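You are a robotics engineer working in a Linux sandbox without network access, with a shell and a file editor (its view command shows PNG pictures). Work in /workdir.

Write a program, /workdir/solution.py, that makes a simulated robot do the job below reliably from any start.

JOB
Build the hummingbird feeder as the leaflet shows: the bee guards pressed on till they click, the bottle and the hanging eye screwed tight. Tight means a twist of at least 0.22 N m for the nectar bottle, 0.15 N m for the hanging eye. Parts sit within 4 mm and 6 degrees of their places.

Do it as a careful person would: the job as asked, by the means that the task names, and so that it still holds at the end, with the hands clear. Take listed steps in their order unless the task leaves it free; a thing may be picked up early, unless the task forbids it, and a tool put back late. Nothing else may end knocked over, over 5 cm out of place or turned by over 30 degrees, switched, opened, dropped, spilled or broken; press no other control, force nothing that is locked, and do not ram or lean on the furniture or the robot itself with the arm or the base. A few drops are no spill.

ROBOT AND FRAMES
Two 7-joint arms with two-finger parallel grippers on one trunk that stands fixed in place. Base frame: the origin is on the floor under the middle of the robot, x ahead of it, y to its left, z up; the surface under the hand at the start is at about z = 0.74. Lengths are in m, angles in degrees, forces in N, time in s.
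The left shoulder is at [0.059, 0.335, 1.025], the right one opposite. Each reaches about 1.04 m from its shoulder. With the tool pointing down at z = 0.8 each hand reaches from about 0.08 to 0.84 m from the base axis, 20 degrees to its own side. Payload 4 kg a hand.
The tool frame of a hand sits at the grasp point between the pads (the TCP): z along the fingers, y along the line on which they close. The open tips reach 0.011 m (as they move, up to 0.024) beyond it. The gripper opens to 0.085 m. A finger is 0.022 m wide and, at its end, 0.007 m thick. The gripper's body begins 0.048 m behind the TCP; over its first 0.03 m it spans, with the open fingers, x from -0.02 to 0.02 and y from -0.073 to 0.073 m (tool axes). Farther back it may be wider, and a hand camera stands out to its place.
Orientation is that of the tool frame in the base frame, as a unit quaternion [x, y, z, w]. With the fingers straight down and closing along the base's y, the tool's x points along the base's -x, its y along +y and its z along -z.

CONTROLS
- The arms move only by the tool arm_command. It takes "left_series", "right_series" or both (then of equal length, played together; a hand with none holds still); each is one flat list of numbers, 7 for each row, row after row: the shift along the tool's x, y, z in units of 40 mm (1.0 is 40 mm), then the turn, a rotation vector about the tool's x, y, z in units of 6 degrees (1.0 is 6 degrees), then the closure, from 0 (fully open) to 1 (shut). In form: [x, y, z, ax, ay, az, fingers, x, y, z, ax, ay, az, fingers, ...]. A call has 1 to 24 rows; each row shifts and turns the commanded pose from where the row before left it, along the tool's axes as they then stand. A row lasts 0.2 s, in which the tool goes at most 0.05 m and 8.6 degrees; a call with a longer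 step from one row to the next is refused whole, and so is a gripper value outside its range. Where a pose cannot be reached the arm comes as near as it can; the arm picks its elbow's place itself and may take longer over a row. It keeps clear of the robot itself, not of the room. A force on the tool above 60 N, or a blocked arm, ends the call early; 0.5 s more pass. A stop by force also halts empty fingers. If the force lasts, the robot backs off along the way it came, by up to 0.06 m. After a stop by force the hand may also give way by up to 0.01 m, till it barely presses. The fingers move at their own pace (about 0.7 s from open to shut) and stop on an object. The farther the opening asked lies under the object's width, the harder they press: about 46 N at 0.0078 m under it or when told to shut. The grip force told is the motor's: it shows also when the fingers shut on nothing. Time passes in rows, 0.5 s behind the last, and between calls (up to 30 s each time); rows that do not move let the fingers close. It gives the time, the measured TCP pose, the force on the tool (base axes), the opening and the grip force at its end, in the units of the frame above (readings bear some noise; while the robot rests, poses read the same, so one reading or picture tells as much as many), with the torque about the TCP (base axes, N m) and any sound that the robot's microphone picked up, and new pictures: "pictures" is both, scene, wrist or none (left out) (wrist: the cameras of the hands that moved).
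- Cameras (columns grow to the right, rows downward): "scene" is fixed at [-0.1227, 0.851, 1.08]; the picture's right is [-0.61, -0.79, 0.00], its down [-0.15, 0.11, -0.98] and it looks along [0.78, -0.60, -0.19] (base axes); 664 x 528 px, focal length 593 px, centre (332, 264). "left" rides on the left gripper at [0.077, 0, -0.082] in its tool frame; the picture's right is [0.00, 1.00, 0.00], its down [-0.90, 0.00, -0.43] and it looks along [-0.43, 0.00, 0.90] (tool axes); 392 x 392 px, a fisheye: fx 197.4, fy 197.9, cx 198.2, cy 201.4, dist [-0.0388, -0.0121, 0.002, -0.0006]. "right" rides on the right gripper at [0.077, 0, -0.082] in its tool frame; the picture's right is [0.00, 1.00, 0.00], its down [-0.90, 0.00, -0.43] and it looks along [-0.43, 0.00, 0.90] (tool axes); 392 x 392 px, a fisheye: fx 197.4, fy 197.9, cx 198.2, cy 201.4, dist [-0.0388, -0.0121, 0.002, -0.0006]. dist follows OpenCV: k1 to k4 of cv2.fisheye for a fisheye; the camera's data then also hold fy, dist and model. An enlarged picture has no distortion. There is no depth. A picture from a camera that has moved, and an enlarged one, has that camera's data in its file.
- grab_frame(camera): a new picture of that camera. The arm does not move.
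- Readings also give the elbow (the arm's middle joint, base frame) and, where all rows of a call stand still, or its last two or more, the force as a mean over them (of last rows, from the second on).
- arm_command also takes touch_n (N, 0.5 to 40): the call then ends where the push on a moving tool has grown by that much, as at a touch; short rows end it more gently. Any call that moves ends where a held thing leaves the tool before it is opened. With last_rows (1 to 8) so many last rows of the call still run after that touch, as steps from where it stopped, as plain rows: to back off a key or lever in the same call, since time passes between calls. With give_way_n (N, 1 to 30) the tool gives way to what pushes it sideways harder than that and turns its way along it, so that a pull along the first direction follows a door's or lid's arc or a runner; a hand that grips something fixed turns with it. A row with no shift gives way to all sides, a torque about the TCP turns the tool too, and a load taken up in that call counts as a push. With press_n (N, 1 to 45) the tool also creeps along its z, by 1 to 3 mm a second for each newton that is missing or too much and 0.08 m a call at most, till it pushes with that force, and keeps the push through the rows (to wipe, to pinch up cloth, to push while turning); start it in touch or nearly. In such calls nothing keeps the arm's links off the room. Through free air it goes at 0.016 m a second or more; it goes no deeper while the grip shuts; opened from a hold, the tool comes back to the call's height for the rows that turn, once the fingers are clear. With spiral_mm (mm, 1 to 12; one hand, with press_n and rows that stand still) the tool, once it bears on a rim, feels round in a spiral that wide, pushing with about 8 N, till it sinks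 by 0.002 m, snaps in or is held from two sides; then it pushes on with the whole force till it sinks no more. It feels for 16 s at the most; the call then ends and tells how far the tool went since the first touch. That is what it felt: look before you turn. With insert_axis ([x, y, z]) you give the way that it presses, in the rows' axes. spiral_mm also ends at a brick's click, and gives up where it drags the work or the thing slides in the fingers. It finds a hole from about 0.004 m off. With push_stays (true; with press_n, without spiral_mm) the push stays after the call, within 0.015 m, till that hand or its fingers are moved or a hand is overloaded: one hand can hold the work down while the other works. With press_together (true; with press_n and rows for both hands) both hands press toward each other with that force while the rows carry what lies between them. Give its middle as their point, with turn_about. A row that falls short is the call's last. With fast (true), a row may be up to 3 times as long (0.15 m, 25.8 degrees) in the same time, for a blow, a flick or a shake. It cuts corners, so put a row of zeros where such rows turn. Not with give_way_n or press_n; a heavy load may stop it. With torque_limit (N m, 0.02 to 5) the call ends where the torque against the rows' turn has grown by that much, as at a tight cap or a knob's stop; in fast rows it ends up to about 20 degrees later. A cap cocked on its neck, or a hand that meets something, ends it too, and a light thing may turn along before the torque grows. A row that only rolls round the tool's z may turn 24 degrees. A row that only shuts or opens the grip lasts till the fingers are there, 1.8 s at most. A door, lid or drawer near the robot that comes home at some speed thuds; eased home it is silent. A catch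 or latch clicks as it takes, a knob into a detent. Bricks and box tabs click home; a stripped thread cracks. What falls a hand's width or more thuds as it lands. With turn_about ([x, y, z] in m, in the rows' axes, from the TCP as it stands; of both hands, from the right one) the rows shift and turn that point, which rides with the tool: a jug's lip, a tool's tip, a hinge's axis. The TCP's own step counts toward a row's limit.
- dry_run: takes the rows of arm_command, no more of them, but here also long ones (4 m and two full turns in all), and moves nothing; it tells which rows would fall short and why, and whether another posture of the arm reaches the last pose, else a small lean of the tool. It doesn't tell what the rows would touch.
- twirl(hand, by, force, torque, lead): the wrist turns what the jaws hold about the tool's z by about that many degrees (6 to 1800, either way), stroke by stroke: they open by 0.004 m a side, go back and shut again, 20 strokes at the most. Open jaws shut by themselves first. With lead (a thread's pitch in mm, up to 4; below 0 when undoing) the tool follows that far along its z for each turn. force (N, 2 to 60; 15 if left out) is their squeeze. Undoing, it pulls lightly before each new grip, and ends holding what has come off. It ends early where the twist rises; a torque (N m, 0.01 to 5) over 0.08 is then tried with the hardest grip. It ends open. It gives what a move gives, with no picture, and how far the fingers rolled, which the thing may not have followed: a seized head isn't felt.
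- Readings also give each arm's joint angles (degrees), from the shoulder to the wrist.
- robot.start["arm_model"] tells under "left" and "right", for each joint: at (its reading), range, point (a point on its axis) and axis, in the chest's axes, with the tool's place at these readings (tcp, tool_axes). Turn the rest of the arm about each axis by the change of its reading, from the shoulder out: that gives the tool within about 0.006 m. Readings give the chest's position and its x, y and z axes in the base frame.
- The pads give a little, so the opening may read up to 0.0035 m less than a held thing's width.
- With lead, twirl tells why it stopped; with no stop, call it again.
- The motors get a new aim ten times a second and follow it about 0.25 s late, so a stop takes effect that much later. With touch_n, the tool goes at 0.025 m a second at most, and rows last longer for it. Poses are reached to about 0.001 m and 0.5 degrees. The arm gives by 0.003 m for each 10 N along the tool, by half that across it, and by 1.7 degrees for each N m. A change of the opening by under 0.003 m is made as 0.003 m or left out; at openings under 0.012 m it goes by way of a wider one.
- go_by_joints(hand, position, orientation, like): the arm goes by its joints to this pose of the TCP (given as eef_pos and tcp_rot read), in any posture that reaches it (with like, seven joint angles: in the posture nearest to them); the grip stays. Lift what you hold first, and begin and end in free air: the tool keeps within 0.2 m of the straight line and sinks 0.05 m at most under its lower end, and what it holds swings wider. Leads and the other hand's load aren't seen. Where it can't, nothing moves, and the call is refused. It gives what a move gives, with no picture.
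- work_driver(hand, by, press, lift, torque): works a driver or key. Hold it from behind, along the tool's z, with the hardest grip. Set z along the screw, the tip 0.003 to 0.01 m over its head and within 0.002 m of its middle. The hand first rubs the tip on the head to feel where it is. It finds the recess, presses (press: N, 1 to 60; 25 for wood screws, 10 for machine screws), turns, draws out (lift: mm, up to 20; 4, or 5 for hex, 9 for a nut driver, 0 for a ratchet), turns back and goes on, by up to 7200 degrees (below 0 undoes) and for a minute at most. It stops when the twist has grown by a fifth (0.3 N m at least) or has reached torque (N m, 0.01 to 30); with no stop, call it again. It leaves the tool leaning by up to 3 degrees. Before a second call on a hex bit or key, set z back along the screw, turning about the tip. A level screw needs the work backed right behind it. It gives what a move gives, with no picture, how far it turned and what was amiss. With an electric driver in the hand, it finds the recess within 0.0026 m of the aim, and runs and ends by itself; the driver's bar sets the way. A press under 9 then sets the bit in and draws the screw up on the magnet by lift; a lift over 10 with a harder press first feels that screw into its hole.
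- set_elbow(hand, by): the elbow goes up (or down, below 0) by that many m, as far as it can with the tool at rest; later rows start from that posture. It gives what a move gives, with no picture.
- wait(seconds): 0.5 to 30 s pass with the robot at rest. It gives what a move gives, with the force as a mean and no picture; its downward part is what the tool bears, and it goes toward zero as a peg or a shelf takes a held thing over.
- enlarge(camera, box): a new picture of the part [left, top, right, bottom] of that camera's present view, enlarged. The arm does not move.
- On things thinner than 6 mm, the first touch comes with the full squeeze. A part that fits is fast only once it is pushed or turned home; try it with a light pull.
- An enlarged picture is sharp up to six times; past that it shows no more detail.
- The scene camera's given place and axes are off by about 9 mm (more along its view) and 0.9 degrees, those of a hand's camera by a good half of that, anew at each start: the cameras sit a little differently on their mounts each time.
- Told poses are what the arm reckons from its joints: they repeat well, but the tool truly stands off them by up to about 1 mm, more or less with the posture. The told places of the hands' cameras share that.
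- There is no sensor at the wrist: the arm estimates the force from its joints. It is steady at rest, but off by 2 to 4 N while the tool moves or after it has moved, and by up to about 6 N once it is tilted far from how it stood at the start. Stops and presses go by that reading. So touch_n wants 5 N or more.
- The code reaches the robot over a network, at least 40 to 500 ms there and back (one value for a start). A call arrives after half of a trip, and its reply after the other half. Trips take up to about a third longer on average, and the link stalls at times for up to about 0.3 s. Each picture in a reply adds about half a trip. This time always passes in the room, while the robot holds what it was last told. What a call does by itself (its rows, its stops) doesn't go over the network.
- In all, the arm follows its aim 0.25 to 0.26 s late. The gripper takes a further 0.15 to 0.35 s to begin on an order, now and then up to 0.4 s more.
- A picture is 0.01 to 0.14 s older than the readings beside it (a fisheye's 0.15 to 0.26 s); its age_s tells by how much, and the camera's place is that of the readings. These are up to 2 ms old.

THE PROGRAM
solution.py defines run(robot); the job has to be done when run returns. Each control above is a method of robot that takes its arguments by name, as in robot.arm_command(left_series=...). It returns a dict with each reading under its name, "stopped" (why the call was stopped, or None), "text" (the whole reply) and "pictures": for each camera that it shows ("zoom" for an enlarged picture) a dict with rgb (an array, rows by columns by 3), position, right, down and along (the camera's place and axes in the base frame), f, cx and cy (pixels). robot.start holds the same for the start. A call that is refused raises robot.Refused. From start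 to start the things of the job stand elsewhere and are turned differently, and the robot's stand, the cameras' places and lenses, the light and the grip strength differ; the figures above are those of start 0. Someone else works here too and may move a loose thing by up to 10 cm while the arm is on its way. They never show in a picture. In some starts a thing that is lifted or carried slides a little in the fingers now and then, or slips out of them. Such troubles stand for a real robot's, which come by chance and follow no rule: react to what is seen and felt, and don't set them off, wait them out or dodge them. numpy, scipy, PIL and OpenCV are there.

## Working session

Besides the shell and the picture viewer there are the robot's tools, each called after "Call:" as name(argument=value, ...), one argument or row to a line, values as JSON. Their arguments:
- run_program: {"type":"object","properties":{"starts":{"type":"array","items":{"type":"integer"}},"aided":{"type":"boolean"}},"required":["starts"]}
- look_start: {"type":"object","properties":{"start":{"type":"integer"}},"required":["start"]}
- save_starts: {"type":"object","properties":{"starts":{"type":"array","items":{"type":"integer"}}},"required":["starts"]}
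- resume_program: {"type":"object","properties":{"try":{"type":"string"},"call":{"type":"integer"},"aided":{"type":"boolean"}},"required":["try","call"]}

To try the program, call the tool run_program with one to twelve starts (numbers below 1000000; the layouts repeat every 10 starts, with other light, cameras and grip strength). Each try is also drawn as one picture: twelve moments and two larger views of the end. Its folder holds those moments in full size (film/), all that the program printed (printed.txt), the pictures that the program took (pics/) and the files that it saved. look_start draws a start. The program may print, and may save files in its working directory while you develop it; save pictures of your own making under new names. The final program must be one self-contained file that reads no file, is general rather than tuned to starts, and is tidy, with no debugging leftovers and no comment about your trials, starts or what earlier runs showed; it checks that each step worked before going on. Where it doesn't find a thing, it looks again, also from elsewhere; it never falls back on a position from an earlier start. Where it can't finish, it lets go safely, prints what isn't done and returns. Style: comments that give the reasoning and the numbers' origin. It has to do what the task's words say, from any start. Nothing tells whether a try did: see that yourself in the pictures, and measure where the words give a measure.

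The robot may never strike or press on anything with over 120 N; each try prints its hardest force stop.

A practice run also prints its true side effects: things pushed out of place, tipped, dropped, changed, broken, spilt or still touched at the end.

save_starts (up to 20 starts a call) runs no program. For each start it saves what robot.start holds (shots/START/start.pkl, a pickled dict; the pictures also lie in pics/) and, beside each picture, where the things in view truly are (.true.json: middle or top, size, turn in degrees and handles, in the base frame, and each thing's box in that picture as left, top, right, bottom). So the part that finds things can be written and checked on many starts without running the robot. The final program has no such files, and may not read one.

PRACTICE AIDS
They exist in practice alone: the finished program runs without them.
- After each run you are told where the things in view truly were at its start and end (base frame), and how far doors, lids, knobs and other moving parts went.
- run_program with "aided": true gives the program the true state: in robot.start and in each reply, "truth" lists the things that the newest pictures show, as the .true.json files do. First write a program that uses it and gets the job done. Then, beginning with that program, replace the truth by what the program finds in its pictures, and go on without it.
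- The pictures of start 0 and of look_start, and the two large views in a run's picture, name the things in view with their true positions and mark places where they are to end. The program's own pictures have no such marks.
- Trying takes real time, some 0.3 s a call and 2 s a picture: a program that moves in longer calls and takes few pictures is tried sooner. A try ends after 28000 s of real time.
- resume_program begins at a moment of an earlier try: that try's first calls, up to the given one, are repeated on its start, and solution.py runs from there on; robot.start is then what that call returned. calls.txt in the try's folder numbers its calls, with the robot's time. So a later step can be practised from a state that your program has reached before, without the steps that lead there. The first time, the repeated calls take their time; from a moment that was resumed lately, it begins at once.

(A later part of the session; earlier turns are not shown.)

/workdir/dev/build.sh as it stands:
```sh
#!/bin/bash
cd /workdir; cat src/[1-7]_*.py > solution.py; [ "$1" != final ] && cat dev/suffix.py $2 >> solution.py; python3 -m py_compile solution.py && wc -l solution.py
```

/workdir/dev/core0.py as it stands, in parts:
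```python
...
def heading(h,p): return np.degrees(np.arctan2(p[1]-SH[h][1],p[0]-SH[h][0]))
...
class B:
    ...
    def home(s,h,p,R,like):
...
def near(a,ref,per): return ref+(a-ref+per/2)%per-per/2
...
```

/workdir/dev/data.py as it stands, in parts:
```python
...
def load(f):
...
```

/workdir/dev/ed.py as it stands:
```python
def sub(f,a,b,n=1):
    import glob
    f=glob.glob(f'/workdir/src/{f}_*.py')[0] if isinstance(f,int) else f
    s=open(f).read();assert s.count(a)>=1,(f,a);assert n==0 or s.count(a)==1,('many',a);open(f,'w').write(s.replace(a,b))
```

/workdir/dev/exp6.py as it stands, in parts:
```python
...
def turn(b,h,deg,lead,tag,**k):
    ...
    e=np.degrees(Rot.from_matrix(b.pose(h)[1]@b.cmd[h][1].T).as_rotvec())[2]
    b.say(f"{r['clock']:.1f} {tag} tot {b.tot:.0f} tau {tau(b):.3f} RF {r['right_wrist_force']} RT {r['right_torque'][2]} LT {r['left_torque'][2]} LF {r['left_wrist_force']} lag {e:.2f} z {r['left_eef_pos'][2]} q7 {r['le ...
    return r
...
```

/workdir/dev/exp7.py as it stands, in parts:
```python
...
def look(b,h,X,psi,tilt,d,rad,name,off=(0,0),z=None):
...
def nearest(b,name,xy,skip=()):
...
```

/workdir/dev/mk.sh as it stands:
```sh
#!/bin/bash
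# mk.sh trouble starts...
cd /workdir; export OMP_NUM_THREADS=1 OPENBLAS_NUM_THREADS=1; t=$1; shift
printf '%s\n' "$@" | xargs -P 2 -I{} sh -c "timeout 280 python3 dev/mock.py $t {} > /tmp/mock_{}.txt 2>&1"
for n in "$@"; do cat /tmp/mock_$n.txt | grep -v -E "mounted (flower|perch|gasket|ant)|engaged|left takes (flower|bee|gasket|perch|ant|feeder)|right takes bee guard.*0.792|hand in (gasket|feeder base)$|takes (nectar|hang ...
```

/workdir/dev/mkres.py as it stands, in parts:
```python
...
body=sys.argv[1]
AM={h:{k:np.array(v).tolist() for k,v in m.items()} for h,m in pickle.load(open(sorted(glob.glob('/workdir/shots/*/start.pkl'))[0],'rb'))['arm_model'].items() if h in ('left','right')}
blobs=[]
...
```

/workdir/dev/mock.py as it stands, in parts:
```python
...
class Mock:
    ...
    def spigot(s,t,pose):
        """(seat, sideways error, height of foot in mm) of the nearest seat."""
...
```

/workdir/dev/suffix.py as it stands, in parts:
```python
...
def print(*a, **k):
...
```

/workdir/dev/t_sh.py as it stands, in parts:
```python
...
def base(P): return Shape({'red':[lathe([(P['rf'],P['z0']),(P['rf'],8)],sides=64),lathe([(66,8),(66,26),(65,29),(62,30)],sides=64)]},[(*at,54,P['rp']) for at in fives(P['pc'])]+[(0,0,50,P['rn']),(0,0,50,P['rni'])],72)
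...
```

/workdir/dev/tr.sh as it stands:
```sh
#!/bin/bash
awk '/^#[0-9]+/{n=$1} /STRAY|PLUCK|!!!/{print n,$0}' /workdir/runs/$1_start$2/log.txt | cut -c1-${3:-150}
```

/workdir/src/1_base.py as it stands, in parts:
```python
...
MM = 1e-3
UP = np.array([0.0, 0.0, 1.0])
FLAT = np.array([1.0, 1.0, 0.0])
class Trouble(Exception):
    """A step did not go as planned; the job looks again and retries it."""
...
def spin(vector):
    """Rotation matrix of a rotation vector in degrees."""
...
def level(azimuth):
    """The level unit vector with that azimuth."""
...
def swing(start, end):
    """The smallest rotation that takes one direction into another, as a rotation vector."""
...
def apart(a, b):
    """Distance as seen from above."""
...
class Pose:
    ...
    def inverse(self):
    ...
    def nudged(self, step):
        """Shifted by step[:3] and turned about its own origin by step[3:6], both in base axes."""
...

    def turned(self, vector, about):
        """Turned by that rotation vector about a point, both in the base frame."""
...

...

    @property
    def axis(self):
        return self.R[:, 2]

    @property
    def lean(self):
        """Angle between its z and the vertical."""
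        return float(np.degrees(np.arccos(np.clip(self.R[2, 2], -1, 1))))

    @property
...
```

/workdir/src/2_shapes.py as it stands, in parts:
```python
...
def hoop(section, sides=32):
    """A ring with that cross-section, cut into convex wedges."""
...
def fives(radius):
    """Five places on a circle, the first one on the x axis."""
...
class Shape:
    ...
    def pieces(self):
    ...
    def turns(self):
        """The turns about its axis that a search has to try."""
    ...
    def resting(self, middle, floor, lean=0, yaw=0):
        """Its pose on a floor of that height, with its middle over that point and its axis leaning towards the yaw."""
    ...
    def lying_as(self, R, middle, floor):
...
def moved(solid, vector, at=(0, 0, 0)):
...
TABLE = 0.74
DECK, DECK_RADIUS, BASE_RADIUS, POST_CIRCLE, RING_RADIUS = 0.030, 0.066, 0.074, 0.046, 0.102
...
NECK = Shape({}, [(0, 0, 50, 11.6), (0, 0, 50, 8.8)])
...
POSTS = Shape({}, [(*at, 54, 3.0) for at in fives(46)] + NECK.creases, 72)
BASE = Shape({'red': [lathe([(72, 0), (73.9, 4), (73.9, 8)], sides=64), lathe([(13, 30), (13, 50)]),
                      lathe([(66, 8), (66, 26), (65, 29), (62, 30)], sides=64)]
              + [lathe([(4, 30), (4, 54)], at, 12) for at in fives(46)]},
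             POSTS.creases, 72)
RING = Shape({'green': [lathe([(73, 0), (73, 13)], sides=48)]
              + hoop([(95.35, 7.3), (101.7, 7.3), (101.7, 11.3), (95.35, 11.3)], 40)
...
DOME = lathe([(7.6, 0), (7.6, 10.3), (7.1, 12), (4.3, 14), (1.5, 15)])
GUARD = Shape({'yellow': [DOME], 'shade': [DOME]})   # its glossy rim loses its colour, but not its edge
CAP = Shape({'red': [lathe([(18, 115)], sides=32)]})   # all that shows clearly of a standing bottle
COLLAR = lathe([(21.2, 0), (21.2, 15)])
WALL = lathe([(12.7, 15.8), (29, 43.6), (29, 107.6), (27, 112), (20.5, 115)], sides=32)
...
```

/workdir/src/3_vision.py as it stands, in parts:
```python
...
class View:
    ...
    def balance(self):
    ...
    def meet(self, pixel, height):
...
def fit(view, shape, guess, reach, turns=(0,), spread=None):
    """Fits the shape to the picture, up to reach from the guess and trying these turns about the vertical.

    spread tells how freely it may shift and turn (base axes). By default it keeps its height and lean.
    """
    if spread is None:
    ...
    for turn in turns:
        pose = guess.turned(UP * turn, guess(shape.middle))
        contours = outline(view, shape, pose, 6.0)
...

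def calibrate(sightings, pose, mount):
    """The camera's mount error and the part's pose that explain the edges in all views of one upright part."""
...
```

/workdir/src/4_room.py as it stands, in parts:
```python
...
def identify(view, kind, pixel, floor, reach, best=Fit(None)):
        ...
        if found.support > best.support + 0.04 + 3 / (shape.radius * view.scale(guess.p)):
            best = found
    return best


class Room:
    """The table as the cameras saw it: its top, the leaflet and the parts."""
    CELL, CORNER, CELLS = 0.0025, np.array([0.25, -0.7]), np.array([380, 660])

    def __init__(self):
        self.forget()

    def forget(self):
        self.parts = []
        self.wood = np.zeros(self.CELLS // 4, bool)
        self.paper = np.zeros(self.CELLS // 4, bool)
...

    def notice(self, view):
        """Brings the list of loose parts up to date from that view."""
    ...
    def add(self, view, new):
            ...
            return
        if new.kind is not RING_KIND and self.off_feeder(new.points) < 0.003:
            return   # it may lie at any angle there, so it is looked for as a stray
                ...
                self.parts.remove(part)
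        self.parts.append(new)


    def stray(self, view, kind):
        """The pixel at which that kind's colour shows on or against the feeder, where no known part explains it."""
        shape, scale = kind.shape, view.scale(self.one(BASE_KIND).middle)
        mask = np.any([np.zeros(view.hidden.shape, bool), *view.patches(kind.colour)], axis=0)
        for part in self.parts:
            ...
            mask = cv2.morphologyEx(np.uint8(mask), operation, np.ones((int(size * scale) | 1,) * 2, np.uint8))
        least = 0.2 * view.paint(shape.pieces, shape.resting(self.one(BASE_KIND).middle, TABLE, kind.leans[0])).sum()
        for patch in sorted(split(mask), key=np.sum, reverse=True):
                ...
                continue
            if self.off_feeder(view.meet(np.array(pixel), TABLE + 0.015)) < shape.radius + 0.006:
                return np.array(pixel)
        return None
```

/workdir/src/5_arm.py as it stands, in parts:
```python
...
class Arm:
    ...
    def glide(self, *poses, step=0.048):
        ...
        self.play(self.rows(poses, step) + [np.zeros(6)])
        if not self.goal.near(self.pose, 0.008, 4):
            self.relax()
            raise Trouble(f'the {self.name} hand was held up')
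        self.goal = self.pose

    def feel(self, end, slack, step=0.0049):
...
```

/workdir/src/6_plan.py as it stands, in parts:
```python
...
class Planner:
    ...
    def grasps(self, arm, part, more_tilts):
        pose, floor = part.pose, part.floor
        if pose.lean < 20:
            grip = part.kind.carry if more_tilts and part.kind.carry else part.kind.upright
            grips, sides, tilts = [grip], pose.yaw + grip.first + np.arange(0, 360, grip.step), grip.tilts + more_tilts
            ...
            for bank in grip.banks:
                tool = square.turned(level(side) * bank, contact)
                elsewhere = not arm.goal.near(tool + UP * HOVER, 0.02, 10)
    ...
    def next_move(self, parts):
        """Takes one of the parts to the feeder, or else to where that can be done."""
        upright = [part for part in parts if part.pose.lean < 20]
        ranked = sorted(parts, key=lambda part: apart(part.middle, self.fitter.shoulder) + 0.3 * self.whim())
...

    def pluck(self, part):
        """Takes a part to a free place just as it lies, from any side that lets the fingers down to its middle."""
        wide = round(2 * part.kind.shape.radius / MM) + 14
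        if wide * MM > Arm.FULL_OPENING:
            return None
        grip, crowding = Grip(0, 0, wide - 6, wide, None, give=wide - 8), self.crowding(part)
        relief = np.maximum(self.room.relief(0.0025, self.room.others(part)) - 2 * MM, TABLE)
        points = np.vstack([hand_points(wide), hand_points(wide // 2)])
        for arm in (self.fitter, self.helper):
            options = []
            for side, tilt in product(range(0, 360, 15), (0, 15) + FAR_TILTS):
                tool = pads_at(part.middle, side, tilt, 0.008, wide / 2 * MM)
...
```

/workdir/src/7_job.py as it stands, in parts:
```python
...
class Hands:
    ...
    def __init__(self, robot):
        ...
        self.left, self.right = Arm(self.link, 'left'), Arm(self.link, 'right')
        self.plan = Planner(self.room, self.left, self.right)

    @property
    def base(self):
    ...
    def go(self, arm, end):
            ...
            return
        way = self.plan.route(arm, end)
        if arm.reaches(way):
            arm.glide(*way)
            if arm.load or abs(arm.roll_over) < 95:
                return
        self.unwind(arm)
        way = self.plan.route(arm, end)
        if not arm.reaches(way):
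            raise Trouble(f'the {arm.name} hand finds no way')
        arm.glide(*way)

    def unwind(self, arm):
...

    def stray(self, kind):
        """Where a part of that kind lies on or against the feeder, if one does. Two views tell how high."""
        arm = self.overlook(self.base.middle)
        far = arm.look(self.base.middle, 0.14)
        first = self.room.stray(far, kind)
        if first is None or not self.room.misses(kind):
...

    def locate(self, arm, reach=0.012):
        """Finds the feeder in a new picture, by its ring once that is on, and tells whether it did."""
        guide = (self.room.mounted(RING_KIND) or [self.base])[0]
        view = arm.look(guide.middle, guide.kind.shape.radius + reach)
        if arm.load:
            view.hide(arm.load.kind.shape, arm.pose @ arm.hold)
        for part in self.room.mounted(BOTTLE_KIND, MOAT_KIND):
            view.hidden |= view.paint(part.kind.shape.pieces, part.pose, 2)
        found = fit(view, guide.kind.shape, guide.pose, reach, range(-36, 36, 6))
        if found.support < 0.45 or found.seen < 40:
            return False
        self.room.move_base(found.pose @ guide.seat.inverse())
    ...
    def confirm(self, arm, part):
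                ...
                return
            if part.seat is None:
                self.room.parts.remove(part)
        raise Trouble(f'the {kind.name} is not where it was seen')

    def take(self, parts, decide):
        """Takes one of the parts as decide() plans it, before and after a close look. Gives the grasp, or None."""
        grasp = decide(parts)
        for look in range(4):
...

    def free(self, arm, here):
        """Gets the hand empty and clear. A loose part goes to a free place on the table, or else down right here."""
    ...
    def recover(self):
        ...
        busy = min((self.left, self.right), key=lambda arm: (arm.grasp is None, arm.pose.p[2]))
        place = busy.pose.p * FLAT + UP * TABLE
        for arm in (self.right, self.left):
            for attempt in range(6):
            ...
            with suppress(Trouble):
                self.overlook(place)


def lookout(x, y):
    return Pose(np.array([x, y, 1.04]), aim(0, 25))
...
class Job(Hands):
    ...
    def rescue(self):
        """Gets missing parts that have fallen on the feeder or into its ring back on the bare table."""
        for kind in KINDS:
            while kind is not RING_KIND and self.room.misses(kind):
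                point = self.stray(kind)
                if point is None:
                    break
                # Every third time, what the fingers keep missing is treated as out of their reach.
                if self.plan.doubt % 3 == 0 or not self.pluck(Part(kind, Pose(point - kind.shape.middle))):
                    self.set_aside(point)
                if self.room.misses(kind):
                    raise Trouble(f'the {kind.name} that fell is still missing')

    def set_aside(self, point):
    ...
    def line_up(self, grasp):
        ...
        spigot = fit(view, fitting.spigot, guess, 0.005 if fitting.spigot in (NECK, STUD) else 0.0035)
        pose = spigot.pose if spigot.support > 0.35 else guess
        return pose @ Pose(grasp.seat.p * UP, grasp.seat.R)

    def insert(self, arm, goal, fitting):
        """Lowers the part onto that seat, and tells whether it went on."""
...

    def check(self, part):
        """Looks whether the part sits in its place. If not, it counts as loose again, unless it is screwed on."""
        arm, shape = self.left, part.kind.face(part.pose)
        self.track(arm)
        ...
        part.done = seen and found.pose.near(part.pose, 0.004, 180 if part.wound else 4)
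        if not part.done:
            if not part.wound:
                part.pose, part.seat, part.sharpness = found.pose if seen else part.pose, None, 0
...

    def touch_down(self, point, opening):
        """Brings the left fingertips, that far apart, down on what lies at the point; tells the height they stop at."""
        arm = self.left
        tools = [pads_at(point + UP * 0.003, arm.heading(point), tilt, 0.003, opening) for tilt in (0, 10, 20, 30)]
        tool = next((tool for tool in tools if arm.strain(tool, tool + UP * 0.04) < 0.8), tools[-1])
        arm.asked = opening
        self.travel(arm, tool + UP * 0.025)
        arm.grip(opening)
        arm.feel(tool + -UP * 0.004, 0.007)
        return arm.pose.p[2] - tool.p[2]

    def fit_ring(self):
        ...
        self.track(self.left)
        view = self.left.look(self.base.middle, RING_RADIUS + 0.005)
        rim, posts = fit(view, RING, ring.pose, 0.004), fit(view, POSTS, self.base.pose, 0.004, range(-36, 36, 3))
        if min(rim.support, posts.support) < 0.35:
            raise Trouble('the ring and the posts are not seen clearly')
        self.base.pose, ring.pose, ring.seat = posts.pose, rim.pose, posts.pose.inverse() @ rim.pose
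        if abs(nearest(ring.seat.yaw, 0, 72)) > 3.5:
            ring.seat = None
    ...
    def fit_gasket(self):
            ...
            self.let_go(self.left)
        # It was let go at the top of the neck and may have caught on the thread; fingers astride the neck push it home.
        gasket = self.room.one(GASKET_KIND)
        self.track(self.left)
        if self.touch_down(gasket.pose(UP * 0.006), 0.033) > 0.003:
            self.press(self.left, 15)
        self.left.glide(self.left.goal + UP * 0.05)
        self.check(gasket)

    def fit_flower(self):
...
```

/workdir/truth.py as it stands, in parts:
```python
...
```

```bash
cd /workdir; grep -l "locate RING.*tilt=7 " runs/0*/log.txt; cd dev; cat > /tmp/e1.py <<'E'
from ed import sub
# --- arm: resynchronise after being held up; carry the bottle slowly
sub(5, """        if not self.goal.near(self.pose, 0.008, 4):
            self.relax()
            raise Trouble(f'the {self.name} hand was held up')
        self.goal = self.pose
""", """        arrived = self.goal.near(self.pose, 0.008, 4)
        if not arrived:
            self.relax()
        self.goal = self.pose
        if not arrived:
            raise Trouble(f'the {self.name} hand was held up')
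""")
sub(7, """        way = self.plan.route(arm, end)
        if arm.reaches(way):
            arm.glide(*way)
            if arm.load or abs(arm.roll_over) < 95:
                return
        self.unwind(arm)
        way = self.plan.route(arm, end)
        if not arm.reaches(way):
            raise Trouble(f'the {arm.name} hand finds no way')
        arm.glide(*way)
""", """        step = 0.016 if arm.load and arm.load.kind is BOTTLE_KIND else 0.048   # flung, it would roll off the table
        way = self.plan.route(arm, end)
        if arm.reaches(way):
            arm.glide(*way, step=step)
            if arm.load or abs(arm.roll_over) < 95:
                return
        self.unwind(arm)
        way = self.plan.route(arm, end)
        if not arm.reaches(way):
            raise Trouble(f'the {arm.name} hand finds no way')
        arm.glide(*way, step=step)
""")
# --- shapes
sub(2, """GUARD = Shape({'yellow': [DOME], 'shade': [DOME]})   # its glossy rim loses its colour, but not its edge
""", """GUARD = Shape({'yellow': [DOME], 'shade': [DOME]})   # its glossy rim loses its colour, but not its edge
GUARDS = Shape({'yellow': [moved(DOME, (0, 0, 0), (*at, 44.5)) for at in fives(46)]}, period=72)   # on their posts
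""")
# --- vision: the ring at any lean
sub(3, """    \"\"\"Fits the shape to the picture, up to reach from the guess and trying these turns about the vertical.

    spread tells how freely it may shift and turn (base axes). By default it keeps its height and lean.
""", """    \"\"\"Fits the shape to the picture, up to reach from the guess and trying these turns.

    spread tells how freely it may shift and turn (base axes). By default it keeps its height and lean.
""")
sub(3, "pose = guess.turned(UP * turn, guess(shape.middle))", "pose = guess.turned((guess.axis if shape is RING else UP) * turn, guess(shape.middle))")
sub(3, """def calibrate(sightings, pose, mount):""", """def fit_askew(view):
    \"\"\"Fits the perch ring at any lean, as when it hangs on something. Its rim runs round the largest green patch.\"\"\"
    patches = view.patches('green')
    if not patches:
        return Fit(None)
    pixels = cv2.convexHull(cv2.findNonZero(np.uint8(max(patches, key=np.sum))))[:, 0]
    rim = np.array([view.meet(pixel, TABLE + 0.02) for pixel in pixels])
    rays, spread, fits = rim - view.eye, np.array([0.03, 0.03, 0.03, 30, 30, 0]), []
    for side in range(0, 360, 90):   # a circle looks the same at two leans, so it starts from several
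        start, values = Pose((rim.min(axis=0) + rim.max(axis=0)) / 2, spin(level(side) * 20)), np.zeros(6)

        def miss(values):
            pose = start.nudged(values)
            hits = view.eye + rays * ((pose.p - view.eye) @ pose.axis / (rays @ pose.axis))[:, None]
            return (np.linalg.norm(hits - pose.p, axis=1) - RING_RADIUS) / MM

        for tolerance in (100, 30, 10, 3, 1, 1):
            values = settle(miss, np.ones(len(rays)), spread, values, tolerance)
        guess = start.nudged(values) @ Pose(-UP * 0.0093)   # the rim lies that high over its foot
        if guess.lean < 60 and 0 < guess.p[2] - TABLE + 0.005 < 0.12:
            fits.append(fit(view, RING, guess, 0.004, RING.turns, [0.005, 0.005, 0.005, 4, 4, 10]))
    return max(fits, key=lambda found: found.support, default=Fit(None))


def calibrate(sightings, pose, mount):""")
# --- room
sub(4, """    @property
    def floor(self):
        return self.points[:, 2].min()
""", """    @property
    def floor(self):
        return self.points[:, 2].min()

    @property
    def upright(self):
        \"\"\"Whether it is taken as a standing part. The ring is, however it hangs.\"\"\"
        return self.pose.lean < 20 or self.kind is RING_KIND
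""")
sub(4, """            best = found
    return best


class Room:""", """            best = found
    return hanging(view, best) or best if shape is RING else best


def hanging(view, flat):
    \"\"\"The fit of a ring that hangs askew, if that is clearly better than the given fit of a level one.\"\"\"
    if flat.support < 0.75:   # a level ring does better than this in 98 of 100 pictures
        found = fit_askew(view)
        if found.support > max(flat.support + 0.1, 0.45) and found.pose.lean > 4:
            return found
    return None


class Room:""")
sub(4, """    def notice(self, view):""", """    def shift_in_ring(self, pose):
        \"\"\"Notes the base's own pose within its ring, which has 2 mm of play each way and is free to turn.\"\"\"
        ring = self.one(RING_KIND)
        ring.seat = pose.inverse() @ ring.pose
        self.move_base(pose)

    def marks(self, bare):
        \"\"\"What shows the base's own place and turn: that shape, or the guards once they hide most of its posts.\"\"\"
        return GUARDS if len(self.mounted(GUARD_KIND)) > 2 else bare

    def notice(self, view):""")
sub(4, """        if new.kind is not RING_KIND and self.off_feeder(new.points) < 0.003:""", """        if new.kind not in (RING_KIND, BOTTLE_KIND) and self.off_feeder(new.points) < 0.003:""")
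sub(4, """        self.parts.append(new)


    def stray(self, view, kind):
        \"\"\"The pixel at which that kind's colour shows on or against the feeder, where no known part explains it.\"\"\"
""", """        self.parts.append(new)

    def stray(self, view, kind):
        \"\"\"The pixel at which that kind's colour shows over the table, where no known part explains it.\"\"\"
""")
sub(4, """        shape, scale = kind.shape, view.scale(self.one(BASE_KIND).middle)
        mask =""", """        shape, middle = kind.shape, view.meet(view.size / 2, TABLE + 0.01)
        scale = view.scale(middle)
        mask =""")
sub(4, "shape.resting(self.one(BASE_KIND).middle, TABLE, kind.leans[0])).sum()", "shape.resting(middle, TABLE, kind.leans[0])).sum()")
sub(4, """            if self.off_feeder(view.meet(np.array(pixel), TABLE + 0.015)) < shape.radius + 0.006:
                return np.array(pixel)""", """            cell = self.cells(view.meet(np.array(pixel), TABLE + 0.01))
            if self.top[cell] and self.fixed[cell] < TABLE + MM:
                return np.array(pixel)""")
# --- plan
sub(6, """        pose, floor = part.pose, part.floor
        if pose.lean < 20:
            grip =""", """        lean = swing(UP, part.pose.axis) * part.upright   # the hand leans with a ring that hangs askew
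        pose, floor = part.pose.turned(-lean, part.pose.p), part.floor
        if part.upright:
            grip =""")
sub(6, "tool = square.turned(level(side) * bank, contact)", "tool = square.turned(level(side) * bank, contact).turned(lean, pose.p)")
sub(6, "upright = [part for part in parts if part.pose.lean < 20]", "upright = [part for part in parts if part.upright]")
# --- job
sub(7, """    def stray(self, kind):
        \"\"\"Where a part of that kind lies on or against the feeder, if one does. Two views tell how high.\"\"\"
        arm = self.overlook(self.base.middle)
        far = arm.look(self.base.middle, 0.14)
""", """    def stray(self, kind, place):
        \"\"\"Where a part of that kind lies near that place in a way that no fit explains. Two views tell how high.\"\"\"
        arm = self.overlook(place)
        far = arm.look(place, 0.14)
""")
sub(7, """    def locate(self, arm, reach=0.012):
        \"\"\"Finds the feeder in a new picture, by its ring once that is on, and tells whether it did.\"\"\"
        guide = (self.room.mounted(RING_KIND) or [self.base])[0]
        view = arm.look(guide.middle, guide.kind.shape.radius + reach)
        if arm.load:
            view.hide(arm.load.kind.shape, arm.pose @ arm.hold)
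        for part in self.room.mounted(BOTTLE_KIND, MOAT_KIND):
            view.hidden |= view.paint(part.kind.shape.pieces, part.pose, 2)
        found = fit(view, guide.kind.shape, guide.pose, reach, range(-36, 36, 6))
        if found.support < 0.45 or found.seen < 40:
""", """    def look_past(self, arm, part, margin):
        \"\"\"A view of the base or its ring, without what the hand's load and the tall parts cover.\"\"\"
        view = arm.look(part.middle, part.kind.shape.radius + margin)
        if arm.load:
            view.hide(arm.load.kind.shape, arm.pose @ arm.hold)
        for tall in self.room.mounted(BOTTLE_KIND, MOAT_KIND):
            view.hidden |= view.paint(tall.kind.shape.pieces, tall.pose, 2)
        return view

    def locate(self, arm, reach=0.012):
        \"\"\"Finds the feeder in a new picture, by its ring once that is on, and tells whether it did.\"\"\"
        guide = (self.room.mounted(RING_KIND) or [self.base])[0]
        view = self.look_past(arm, guide, reach)
        found = fit(view, self.room.marks(BASE) if guide is self.base else RING, guide.pose, reach, range(-36, 36, 6))
        askew = guide is not self.base and hanging(view, found)
        if askew:
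            guide.pose, guide.seat, guide.done = askew.pose, None, False
            raise Trouble('the perch ring has come out of its seat')
        if found.support < 0.45 or found.seen < 40:
""")
sub(7, """            if part.seat is None:
                self.room.parts.remove(part)
        raise Trouble(f'the {kind.name} is not where it was seen')
""", """            if part.seat is None:
                self.room.parts.remove(part)
                pixel = self.room.stray(view, kind)
                if pixel is not None and self.plan.doubt:   # it is there, but leans on something
                    self.pluck(Part(kind, Pose(view.meet(pixel, TABLE + 0.01) - kind.shape.middle)))
        raise Trouble(f'the {kind.name} is not where it was seen')
""")
PL = '''    def pluck(self, part):
        """Moves the part to a free place without regard to how it lies, and tells whether there was a way to."""
        grasp = self.plan.pluck(part)
        if grasp:
            self.pick_up(grasp)
            self.set_down(grasp)
            self.room.parts = self.room.others(part)
            self.overlook(grasp.goal.p)
        return grasp is not None

'''
sub(7, PL, '')
sub(7, "    def free(self, arm, here):", PL + "    def free(self, arm, here):")
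sub(7, """        place = busy.pose.p * FLAT + UP * TABLE
""", """        self.mishap = busy.pose.p * FLAT + UP * TABLE
""")
sub(7, "                self.overlook(place)\n\n\ndef lookout", "                self.overlook(self.mishap)\n\n\ndef lookout")
sub(7, """        self.plan = Planner(self.room, self.left, self.right)
""", """        self.plan = Planner(self.room, self.left, self.right)
        self.mishap = None   # the place where a step last went wrong
""")
sub(7, """        \"\"\"Gets missing parts that have fallen on the feeder or into its ring back on the bare table.\"\"\"
        for kind in KINDS:
            while kind is not RING_KIND and self.room.misses(kind):
                point = self.stray(kind)
                if point is None:
                    break
                # Every third time, what the fingers keep missing is treated as out of their reach.
                if self.plan.doubt % 3 == 0 or not self.pluck(Part(kind, Pose(point - kind.shape.middle))):
                    self.set_aside(point)
                if self.room.misses(kind):
                    raise Trouble(f'the {kind.name} that fell is still missing')
""", """        \"\"\"Gets missing parts that have fallen on the feeder, into its ring or on other parts back on the bare table.\"\"\"
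        for kind, place in product(KINDS, (self.base.middle, self.mishap)):
            point = self.stray(kind, place) if kind is not RING_KIND and self.room.misses(kind) else None
            if point is None:
                continue
            # Moving the feeder helps where its rim is in the way. Every third time, the fingers are not tried first.
            at_rim = apart(point, self.base.pose.p) > DECK_RADIUS - 0.005 and self.room.off_feeder(point) < 0.08
            plucked = (self.plan.doubt % 3 or not at_rim) and self.pluck(Part(kind, Pose(point - kind.shape.middle)))
            if at_rim and not plucked:
                self.set_aside(point)
            if self.room.misses(kind):
                raise Trouble(f'the {kind.name} that fell is still missing')
""")
sub(7, """        pose = spigot.pose if spigot.support > 0.35 else guess
        return""", """        pose = spigot.pose if spigot.support > 0.35 else guess
        if fitting.spigot is NECK:
            self.room.shift_in_ring(pose)
        return""")
sub(7, '''    def check(self, part):
        """Looks whether the part sits in its place. If not, it counts as loose again, unless it is screwed on."""
''', '''    def check(self, part, final=True):
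        """Looks whether the part sits in its place. If it finally does not, it is loose again, unless screwed on."""
''')
sub(7, """        if not part.done:
            if not part.wound:""", """        if final and not part.done:
            if not part.wound:""")
sub(7, '''    def touch_down(self, point, opening):
        """Brings the left fingertips, that far apart, down on what lies at the point; tells the height they stop at."""
        arm = self.left
        tools = [pads_at(point + UP * 0.003, arm.heading(point), tilt, 0.003, opening) for tilt in (0, 10, 20, 30)]
''', '''    def touch_down(self, point, opening, turn=0):
        """Brings the left fingertips, that far apart, down on what lies at the point; tells the height they stop at."""
        arm, side = self.left, self.left.heading(point) + turn
        tools = [pads_at(point + UP * 0.003, side, tilt, 0.003, opening) for tilt in (0, 10, 20, 30)]
''')
sub(7, """        arm.grip(opening)
        arm.feel(tool + -UP * 0.004, 0.007)
""", """        arm.grip(opening)
        arm.glide(tool + UP * 0.021)
        arm.feel(tool + -UP * 0.004, 0.007)
""")
sub(7, """        view = self.left.look(self.base.middle, RING_RADIUS + 0.005)
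        rim, posts = fit(view, RING, ring.pose, 0.004), fit(view, POSTS, self.base.pose, 0.004, range(-36, 36, 3))
        if min(rim.support, posts.support) < 0.35:
            raise Trouble('the ring and the posts are not seen clearly')
        self.base.pose, ring.pose, ring.seat = posts.pose, rim.pose, posts.pose.inverse() @ rim.pose
""", """        view = self.look_past(self.left, ring, 0.008)
        rim = fit(view, RING, ring.pose, 0.004)
        posts = fit(view, self.room.marks(POSTS), self.base.pose, 0.004, range(-36, 36, 3))
        if min(rim.support, posts.support) < 0.35:
            raise Trouble('the ring and the posts are not seen clearly')
        ring.pose = rim.pose
        self.room.shift_in_ring(posts.pose)
""")
sub(7, """        # It was let go at the top of the neck and may have caught on the thread; fingers astride the neck push it home.
        gasket = self.room.one(GASKET_KIND)
        self.track(self.left)
        if self.touch_down(gasket.pose(UP * 0.006), 0.033) > 0.003:
            self.press(self.left, 15)
        self.left.glide(self.left.goal + UP * 0.05)
        self.check(gasket)
""", """        # It was let go at the top of the neck and may have jammed there. Fingers astride the 26 mm neck push it home.
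        arm, gasket = self.left, self.room.one(GASKET_KIND)
        self.track(arm)
        for turn in (0, 60, -60):
            neck = fit(arm.look(self.base.pose(NECK.middle), 0.025), NECK, self.base.pose, 0.005)
            if neck.support > 0.35:
                self.room.shift_in_ring(neck.pose)
            if self.touch_down(gasket.pose(UP * 0.006), 0.0305, turn) > 0.003:
                self.press(arm, 12)
            arm.grip(0.044)   # or they might pull it up again
            arm.glide(arm.goal + UP * 0.05)
            self.check(gasket, turn < 0)
            if gasket.done:
                return
""")
E
python3 /tmp/e1.py; cd ..; dev/build.sh final
```

```text
runs/023_start98/log.txt
2196 solution.pyTraceback (most recent call last):
  File "/tmp/e1.py", line 1, in <module>
    from ed import sub
ModuleNotFoundError: No module named 'ed'
```

```bash
cd /workdir/dev; cat >> /tmp/e1.py <<'E'
sub(7, """            if self.room.misses(kind):
                raise Trouble(f'the {kind.name} that fell is still missing')""", """            if (at_rim or plucked) and self.room.misses(kind):
                raise Trouble(f'the {kind.name} that fell is still missing')""")
sub(7, """                if self.plan.doubt and self.room.mounted(BASE_KIND):
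""", """                if self.plan.doubt % 4 and self.room.mounted(BASE_KIND):   # not always, as it may chase a shadow
""")
E
PYTHONPATH=. python3 /tmp/e1.py; cd ..; dev/build.sh final; dev/tr.sh 023 98 150 | head; grep -n "tilt=7 " runs/023_start98/log.txt | cut -c1-160
```

```text
2276 solution.py
#96 !!! [127] gasket: CHAOS 4/14 hand 0.096 from base; [0.599, 0.292, 0.743] tilt 0 r=0.135
#552 !!! [744] hanging eye: CHAOS 22/58 hand 0.083 from base; [0.671, 0.118, 0.773] tilt 90 r=0.062
#571    STRAY hanging eye 670.2,116.8,778.0 TRUE ([0.671, 0.118, 0.773], 90)
#571    PLUCK None
#584 !!! [790] hanging eye: the hanging eye that fell is still missing
#602    STRAY hanging eye 725.9,171.1,773.0 TRUE ([0.726, 0.172, 0.773], 90)
#602    PLUCK None
#615 !!! [832] hanging eye: the hanging eye that fell is still missing
#641    STRAY hanging eye 725.1,252.8,776.0 TRUE ([0.726, 0.253, 0.773], 90)
#654 !!! [892] hanging eye: the hanging eye that fell is still missing
630:   fit@655 locate RING s=0.50 n=501 c=762.3,386.7,754.5 lean=0 yaw=-79.3 moved=-1.0,2.4,0.0 TRUE d=1.3,1.7,-8.5 z=0.763 tilt=7 dyaw=-0
634:   fit@661 locate RING s=0.66 n=223 c=762.5,387.5,754.5 lean=0 yaw=-79.0 moved=0.2,0.8,0.0 fish TRUE d=1.5,2.5,-8.5 z=0.763 tilt=7 dyaw=-0
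638:   fit@667 locate RING s=0.23 n=694 c=762.0,386.7,754.5 lean=0 yaw=-80.3 moved=-0.6,-0.8,0.0 TRUE d=1.0,1.7,-8.5 z=0.763 tilt=7 dyaw=-1
640:   fit@670 locate RING s=0.67 n=233 c=763.0,386.3,754.5 lean=0 yaw=-79.3 moved=0.4,-1.2,0.0 fish TRUE d=2.0,1.3,-8.5 z=0.763 tilt=7 dyaw=-0
641:   fit@671 locate RING s=0.48 n=529 c=761.2,385.6,754.5 lean=0 yaw=-79.7 moved=-1.7,-0.7,0.0 TRUE d=0.2,0.6,-8.5 z=0.763 tilt=7 dyaw=-1
```

```bash
cd /workdir; export OMP_NUM_THREADS=1 OPENBLAS_NUM_THREADS=1; cat > /tmp/t1.py <<'E'
import sys; sys.path.insert(0,'/workdir/dev')
from rf import *
import time
rng=np.random.default_rng(1)
def cam(eye,at,half,fish):
    al=(at-eye)/np.linalg.norm(at-eye); r=np.cross(al,[1,0,0.0]); r/=np.linalg.norm(r); d=np.cross(al,r)
    p=dict(position=eye,right=r,down=d,along=al,f=197.4 if fish else 240*np.linalg.norm(at-eye)/half,cx=196 if fish else 240,cy=196 if fish else 240,rgb=np.zeros((392,392,3) if fish else (480,480,3),np.uint8))
    if fish: p.update(model='fisheye',fy=197.4,dist=[-0.0388,-0.0121,0.002,-0.0006])
    return p
tool=Pose(np.array([0,0,3.0]))
hub=hoop([(68,0),(73,0),(73,13),(68,13)],40)
ims=[]
for k in range(12):
    lean=[7,10,16,25,35,45][k%6]; fish=k>=6
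    R=spin(level(rng.uniform(0,360))*lean)@spin(UP*rng.uniform(0,72))
    true=RING.lying_as(R,np.array([0.7,0.25,0]),TABLE)
    p=cam(np.array([0.66,0.23,1.04 if not fish else 0.92]),np.array([0.7+(0.05 if fish else 0),0.26,0.75]),0.125,fish)
    v=View(p,tool,0.08,np.zeros(6)); im=np.zeros_like(p['rgb'])+np.uint8([155,125,77])
    im[v.paint(BASE.pieces,Pose(np.array([0.72,0.27,TABLE])))>0]=(150,20,20)
    im[v.paint(hub+RING.pieces[1:],true)>0]=(25,70,30)
    p['rgb']=np.uint8(np.clip(cv2.GaussianBlur(np.float32(im),(0,0),0.8)+rng.normal(0,2,im.shape),0,255))
    v=View(p,tool,0.08,np.zeros(6)); t=time.time()
    flat=fit(v,RING,RING.resting(true.p,TABLE),0.03,RING.turns)
    f=fit_askew(v)
    print(lean,fish,'flat %.2f'%flat.support,'s=%.2f'%f.support,f.pose and (np.round((f.pose.p-true.p)*1e3,1),np.round(np.linalg.norm(swing(f.pose.axis,true.axis)),1),round(nearest((true.inverse()@f.pose).yaw,0,72),1)),'%.1fs'%(time.time()-t))
E
python3 /tmp/t1.py
```

```text
7 False flat 0.25 s=1.00 (array([-0., -0.,  0.]), np.float64(0.1), np.float64(-0.0)) 0.4s
10 False flat 0.36 s=0.99 (array([-0. , -0. , -0.1]), np.float64(0.1), np.float64(0.0)) 0.4s
16 False flat 0.28 s=0.99 (array([-0.,  0., -0.]), np.float64(0.0), np.float64(0.0)) 0.4s
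25 False flat 0.22 s=1.00 (array([ 0., -0., -0.]), np.float64(0.0), np.float64(0.0)) 0.4s
35 False flat 0.07 s=0.99 (array([ 0., -0.,  0.]), np.float64(0.0), np.float64(-0.0)) 0.4s
45 False flat 0.06 s=0.99 (array([ 0., -0.,  0.]), np.float64(0.1), np.float64(-0.0)) 0.5s
7 True flat 0.35 s=1.00 (array([ 0. , -0. , -0.1]), np.float64(0.2), np.float64(-0.0)) 0.4s
10 True flat 0.34 s=0.99 (array([ 0. , -0. , -0.1]), np.float64(0.0), np.float64(-0.0)) 0.4s
16 True flat 0.29 s=1.00 (array([ 0. ,  0. , -0.1]), np.float64(0.1), np.float64(-0.1)) 0.5s
25 True flat 0.21 s=1.00 (array([ 0.1,  0. , -0.1]), np.float64(0.0), np.float64(-0.0)) 0.4s
35 True flat 0.16 s=0.99 (array([ 0.1,  0. , -0.1]), np.float64(0.0), np.float64(-0.0)) 0.5s
45 True flat 0.07 s=0.98 (array([ 0.1,  0. , -0.2]), np.float64(0.1), np.float64(0.1)) 0.5s
```

```bash
cd /workdir; export OMP_NUM_THREADS=1 OPENBLAS_NUM_THREADS=1; cat runs/0{12,13,15,18,23}_start*/log.txt | grep "identify RING" | sed -E 's/.* s=([0-9.]+) n=([0-9]+).*/\1/' | sort -n | tr '\n' ' '; echo; ls shots | tr '\n' ' '; cat > /tmp/t2.py <<'E'
import sys; sys.path.insert(0,'/workdir/dev')
from rf import *
for d in sorted(glob.glob('/workdir/shots/*')):
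    st=pickle.load(open(d+'/start.pkl','rb'))
    tool=Pose(np.array(st['left_eef_pos']),Rotation.from_quat(st['left_tcp_rot']).as_matrix())
    v=View(st['pictures']['left'],tool,0.085,np.zeros(6)); v=View(st['pictures']['left'],tool,0.085,np.zeros(6),v.balance())
    room=Room(); room.chart(v)
    out=[]
    for patch in v.patches('green'):
        p=room.recognise(v,patch,'green',v.tint('wood')>0.5)
        if p: out.append((round(p.pose.lean,1),np.round(p.pose.p,3).tolist()))
    f=fit_askew(v)
    print(d[-3:],out,'askew %.2f'%f.support,f.pose and round(f.pose.lean,1))
E
python3 /tmp/t2.py
```

```text
0.06 0.36 0.41 0.70 0.75 0.75 0.76 0.80 0.81 0.81 0.81 0.82 0.84 0.84 0.84 0.84 0.84 0.85 0.85 0.86 0.86 0.86 0.86 0.86 0.87 0.87 0.87 0.87 0.88 0.88 0.88 0.88 0.88 0.88 0.88 0.89 0.89 0.89 0.90 0.90 0.90 0.90 0.90 0.90 0.90 0.90 0.90 0.91 0.91 0.91 0.91 0.91 0.91 0.91 0.92 0.92 0.92 0.92 0.93 0.93 0.93 0.93 0.93 0.94 0.94 0.95 0.95 0.95 0.98 
0 1 10 11 12 13 14 15 16 17 18 19 2 3 4 5 6 7 8 9 s/0 [] askew 0.00 None
s/1 [] askew 0.85 0.4
/10 [(0.0, [0.746, 0.496, 0.74])] askew 1.00 0.6
/11 [(0.0, [0.681, 0.5, 0.74])] askew 0.93 0.6
/12 [(0.0, [0.663, 0.577, 0.74])] askew 0.00 None
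/13 [(0.0, [0.605, 0.473, 0.74])] askew 0.00 None
/14 [(0.0, [0.7, 0.541, 0.74])] askew 0.99 1.1
/15 [] askew 0.00 None
/16 [(0.0, [0.702, 0.501, 0.74])] askew 0.00 None
/17 [(0.0, [0.69, 0.424, 0.74])] askew 0.93 0.2
/18 [] askew 0.00 None
/19 [] askew 0.00 None
s/2 [(0.0, [0.659, 0.6, 0.74])] askew 0.80 0.6
s/3 [(0.0, [0.607, 0.482, 0.74])] askew 1.00 0.2
s/4 [] askew 0.00 None
s/5 [] askew 0.00 None
s/6 [] askew 0.00 20.1
s/7 [(0.0, [0.691, 0.416, 0.74])] askew 0.93 0.5
s/8 [(0.0, [0.717, 0.416, 0.74])] askew 0.96 1.1
s/9 [] askew 0.00 None
```

```bash
cd /workdir/dev; cat > /tmp/e2.py <<'E'
from ed import sub
sub(3, '''def fit_askew(view):
    """Fits the perch ring at any lean, as when it hangs on something. Its rim runs round the largest green patch."""
    patches = view.patches('green')
''', '''def fit_askew(view, place):
    """Fits the perch ring near that place at any lean. Its rim runs round the largest green patch there."""
    patches = [patch for patch in view.patches('green') if apart(view.meet(centre_of(patch), TABLE), place) < 0.12]
''')
sub(3, '''def pick(image, pixels):''', '''def centre_of(mask):
    return np.argwhere(mask).mean(axis=0)[::-1]


def pick(image, pixels):''')
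sub(4, "pixel = np.argwhere(patch).mean(axis=0)[::-1]", "pixel = centre_of(patch)")
sub(4, "pixel = np.argwhere(filled).mean(axis=0)[::-1]", "pixel = centre_of(filled)")
sub(4, "    return hanging(view, best) or best if shape is RING else best", "    return shape is RING and hanging(view, view.meet(pixel, TABLE), best) or best")
sub(4, "def hanging(view, flat):", "def hanging(view, place, flat):")
sub(4, "found = fit_askew(view)", "found = fit_askew(view, place)")
sub(7, "hanging(view, found)", "hanging(view, guide.middle, found)")
E
PYTHONPATH=. python3 /tmp/e2.py; cd ..; dev/build.sh final; sed -n 1,255p dev/mock.py | grep -n "fit\b\|identify\|def \|hanging\|stray" | head -60
```

```text
2280 solution.py
14:def eqs(shape):
20:def depth(t,P):
29:    def __init__(s,kind,pose): s.kind,s.pose,s.seat,s.wound,s.click,s.excess=kind,pose,None,0,False,0
31:    def middle(s): return s.pose(s.kind.shape.middle)
35:    def __init__(s,n,trouble=0):
50:    def say(s,*a): print(f'   [{s.clock:.0f}] MOCK',*a)
51:    def enter(s): d=time.process_time()-s.t0;s.cpu+=d;s.clock+=d+0.25;s.ncall+=1
52:    def leave(s,r): s.t0=time.process_time();return r
53:    def reply(s,stopped=None,text=''):
59:    def render(s,name,bx=None):
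68:        def fill(P,c):
97:    def grab_frame(s,camera): s.enter();return s.leave({'text':'','stopped':None,'pictures':{camera:s.render(camera)}})
98:    def enlarge(s,camera,box): s.enter();return s.leave({'text':'','stopped':None,'pictures':{'zoom':s.render(camera,box)}})
99:    def parse(s,k):
103:    def ok(s,h,pose,j7):
106:    def dry_run(s,**k):
112:    def set_elbow(s,hand,by): s.enter();return s.leave(s.reply())
113:    def go_by_joints(s,hand,position,orientation,like):
117:    def put(s,h,p):
120:    def setbase(s,p):
124:    def spigot(s,t,pose):
129:    TOL={'perch ring':2.5,'gasket':2.5,'flower':1.2,'bee guard':1.0,'nectar bottle':2.0,'ant moat':1.2,'hanging eye':1.2}
130:    def floor(s,t):
135:    def blocked(s,h,p):
162:    def fingers(s,h,w):
180:    def other(s,h): return s.h['left' if h.name=='right' else 'right']
181:    def release(s,h):
191:    def drift(s,t):
194:    def shove(s,t,far=0.1):
201:    def arm_command(s,touch_n=None,**k):
```

```bash
cd /workdir; time dev/mk.sh 0 2 5 | tail -20; sed -n 181,200p dev/mock.py; sed -n 240,255p dev/mock.py
```

```text
   [142] MOCK COLLISION left table 4.0 [0.531 0.297 0.76 ] ['fit_gasket', 'put_on', 'fetch', 'take', 'pick_up', 'close', 'gauge', 'push']
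   [145] MOCK COLLISION left table 1.8 [0.531 0.297 0.763] ['fit_gasket', 'put_on', 'fetch', 'take', 'pick_up', 'close', 'gauge', 'glide']
   [147] MOCK COLLISION left table 2.1 [0.531 0.297 0.763] ['fit_gasket', 'put_on', 'fetch', 'take', 'pick_up', 'close', 'grip']
   [605] MOCK right puts hanging eye [ 0.595 -0.025  0.747] fall -0.0 lean 105
   [623] MOCK left takes hanging eye w=29.1 shift=0.2 [ 0.595 -0.025  0.747] tilt 57 j7 -9
   [634] MOCK left puts hanging eye [0.595 0.455 0.761] fall -0.0 lean 0
The feeder is built.
=== 2: clock 790 cpu 17 calls 565 pics 144 real 31; mounted 16 clicks 5 tight [np.float64(0.46), np.float64(0.52)]
=== start 5
   [101] MOCK COLLISION left table 4.0 [0.533 0.364 0.76 ] ['fit_gasket', 'put_on', 'fetch', 'take', 'pick_up', 'close', 'gauge', 'push']
   [104] MOCK COLLISION left table 1.8 [0.533 0.364 0.762] ['fit_gasket', 'put_on', 'fetch', 'take', 'pick_up', 'close', 'gauge', 'glide']
   [106] MOCK COLLISION left table 2.1 [0.533 0.364 0.762] ['fit_gasket', 'put_on', 'fetch', 'take', 'pick_up', 'close', 'grip']
   [415] MOCK left takes nectar bottle w=57.9 shift=0.0 [0.693 0.093 0.769] tilt 45 j7 -18
   [431] MOCK left puts nectar bottle [0.655 0.545 0.813] fall -0.0 lean 0
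   [582] MOCK right takes hanging eye w=21.6 shift=0.1 [ 0.831 -0.112  0.747] tilt 29 j7 110
   [592] MOCK right puts hanging eye [ 0.595 -0.025  0.749] fall -0.3 lean 104
   [609] MOCK left takes hanging eye w=29.4 shift=0.0 [ 0.595 -0.025  0.747] tilt 57 j7 1
   [622] MOCK left puts hanging eye [0.625 0.095 0.761] fall -0.0 lean 0
The feeder is built.
=== 5: clock 777 cpu 18 calls 557 pics 142 real 31; mounted 16 clicks 5 tight [np.float64(0.56), np.float64(0.48)]
    def release(s,h):
        t=h.held;h.held=None;h.T=np.zeros(3)
        if t.seat is not None: return
        seat,off,z=s.spigot(t,t.pose)
        if t.pose.lean<10 and (off<s.TOL[t.kind.name] or getattr(t,'inside',0) and off<8) and z<t.kind.fitting.top+3:
            t.seat=seat+UP*s.floor(t)*MM;s.setbase(s.base.pose);s.say('mounted',t.kind.name,f'off {off:.2f} z {z:.1f} yaw {nearest(seat.yaw,0,72):.1f}');return
        fall=t.pose(t.kind.shape.corners)[:,2].min()-TABLE;lean=min(t.kind.leans,key=lambda l:abs(l-t.pose.lean));t.inside=False
        s.say(h.name,'puts',t.kind.name,t.middle.round(3),f'fall {fall/MM:.1f} lean {t.pose.lean:.0f}')
        t.pose=t.kind.shape.resting(t.middle,TABLE,lean,azimuth(t.pose.axis) if lean else t.pose.yaw)
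        if any(o is not t and apart(o.middle,t.middle)<0.7*(o.kind.shape.radius+t.kind.shape.radius) for o in s.things) and fall>0.01: s.shove(t,0.16)
    def drift(s,t):
        if t.kind is EYE_KIND and s.trouble and s.rng.random()<0.6:
            o=[o for o in s.things if o.kind is MOAT_KIND][0];o.seat=o.seat+level(s.rng.uniform(0,360))*0.0042;s.say('DRIFT')
    def shove(s,t,far=0.1):
        for _ in range(200):
            d=level(s.rng.uniform(0,360))*s.rng.uniform(0.04,far);c=t.middle+d
            if 0.5<c[0]<0.9 and all(o is t or (t is s.base and o.seat is not None) or apart(o.middle,c)>o.kind.shape.radius+t.kind.shape.radius+0.005 for o in s.things):
                if t is s.base: s.setbase(t.pose+d)
                else: t.pose=t.pose+d
                s.say('MOVED',t.kind.name,d.round(3));return
            if s.trouble and h.held and h.held.seat is None and len(rows)>5 and not touch_n and h.pose.p[2]>0.8 and s.rng.random()<0.004*s.trouble:
                if s.rng.random()<0.5: s.say('SLIP');s.release(h);h.w=h.ask;h.f=0;h.cmd=h.pose;stopped='the held thing left the tool'
                else: s.say('SLIDE');h.rel=h.rel+np.array([s.rng.normal(0,0.002),0,s.rng.uniform(0,0.002)])
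            if stopped or text: break
        if text: h.cmd=h.pose
        if s.trouble and len(rows)>7 and not h.held and not s.other(h).held and h.w<0.083 and s.rng.random()<0.08*s.trouble:
            t=min(s.things,key=lambda o:apart(o.middle,h.pose.p))
            if h.pose.p[2]>t.middle[2]+0.045 and (t.seat is None or t is s.base): s.shove(t)
        s.clock+=0.5;return s.leave(s.reply(stopped,text))
if __name__=='__main__':
    for n in map(int,sys.argv[2:]):
        m=Mock(n,float(sys.argv[1]));t0=time.time();print('=== start',n)
        try: run(m)
        except Exception: traceback.print_exc(file=sys.stdout);Image.fromarray(m.last).save('/tmp/last.png')
        print(f'=== {n}: clock {m.clock:.0f} cpu {m.cpu:.0f} calls {m.ncall} pics {m.npic} real {time.time()-t0:.0f}; mounted',sum(t.seat is not None for t in m.things),'clicks',sum(t.click for t in m.things),'tight',[round(t.tight,2) for t in m.things if hasattr(t,'tight')],flush=True)
    os.remove(f'/tmp/sol_{os.getpid()}.py')
real	0m31.378s
user	1m1.300s
sys	0m0.691s
```

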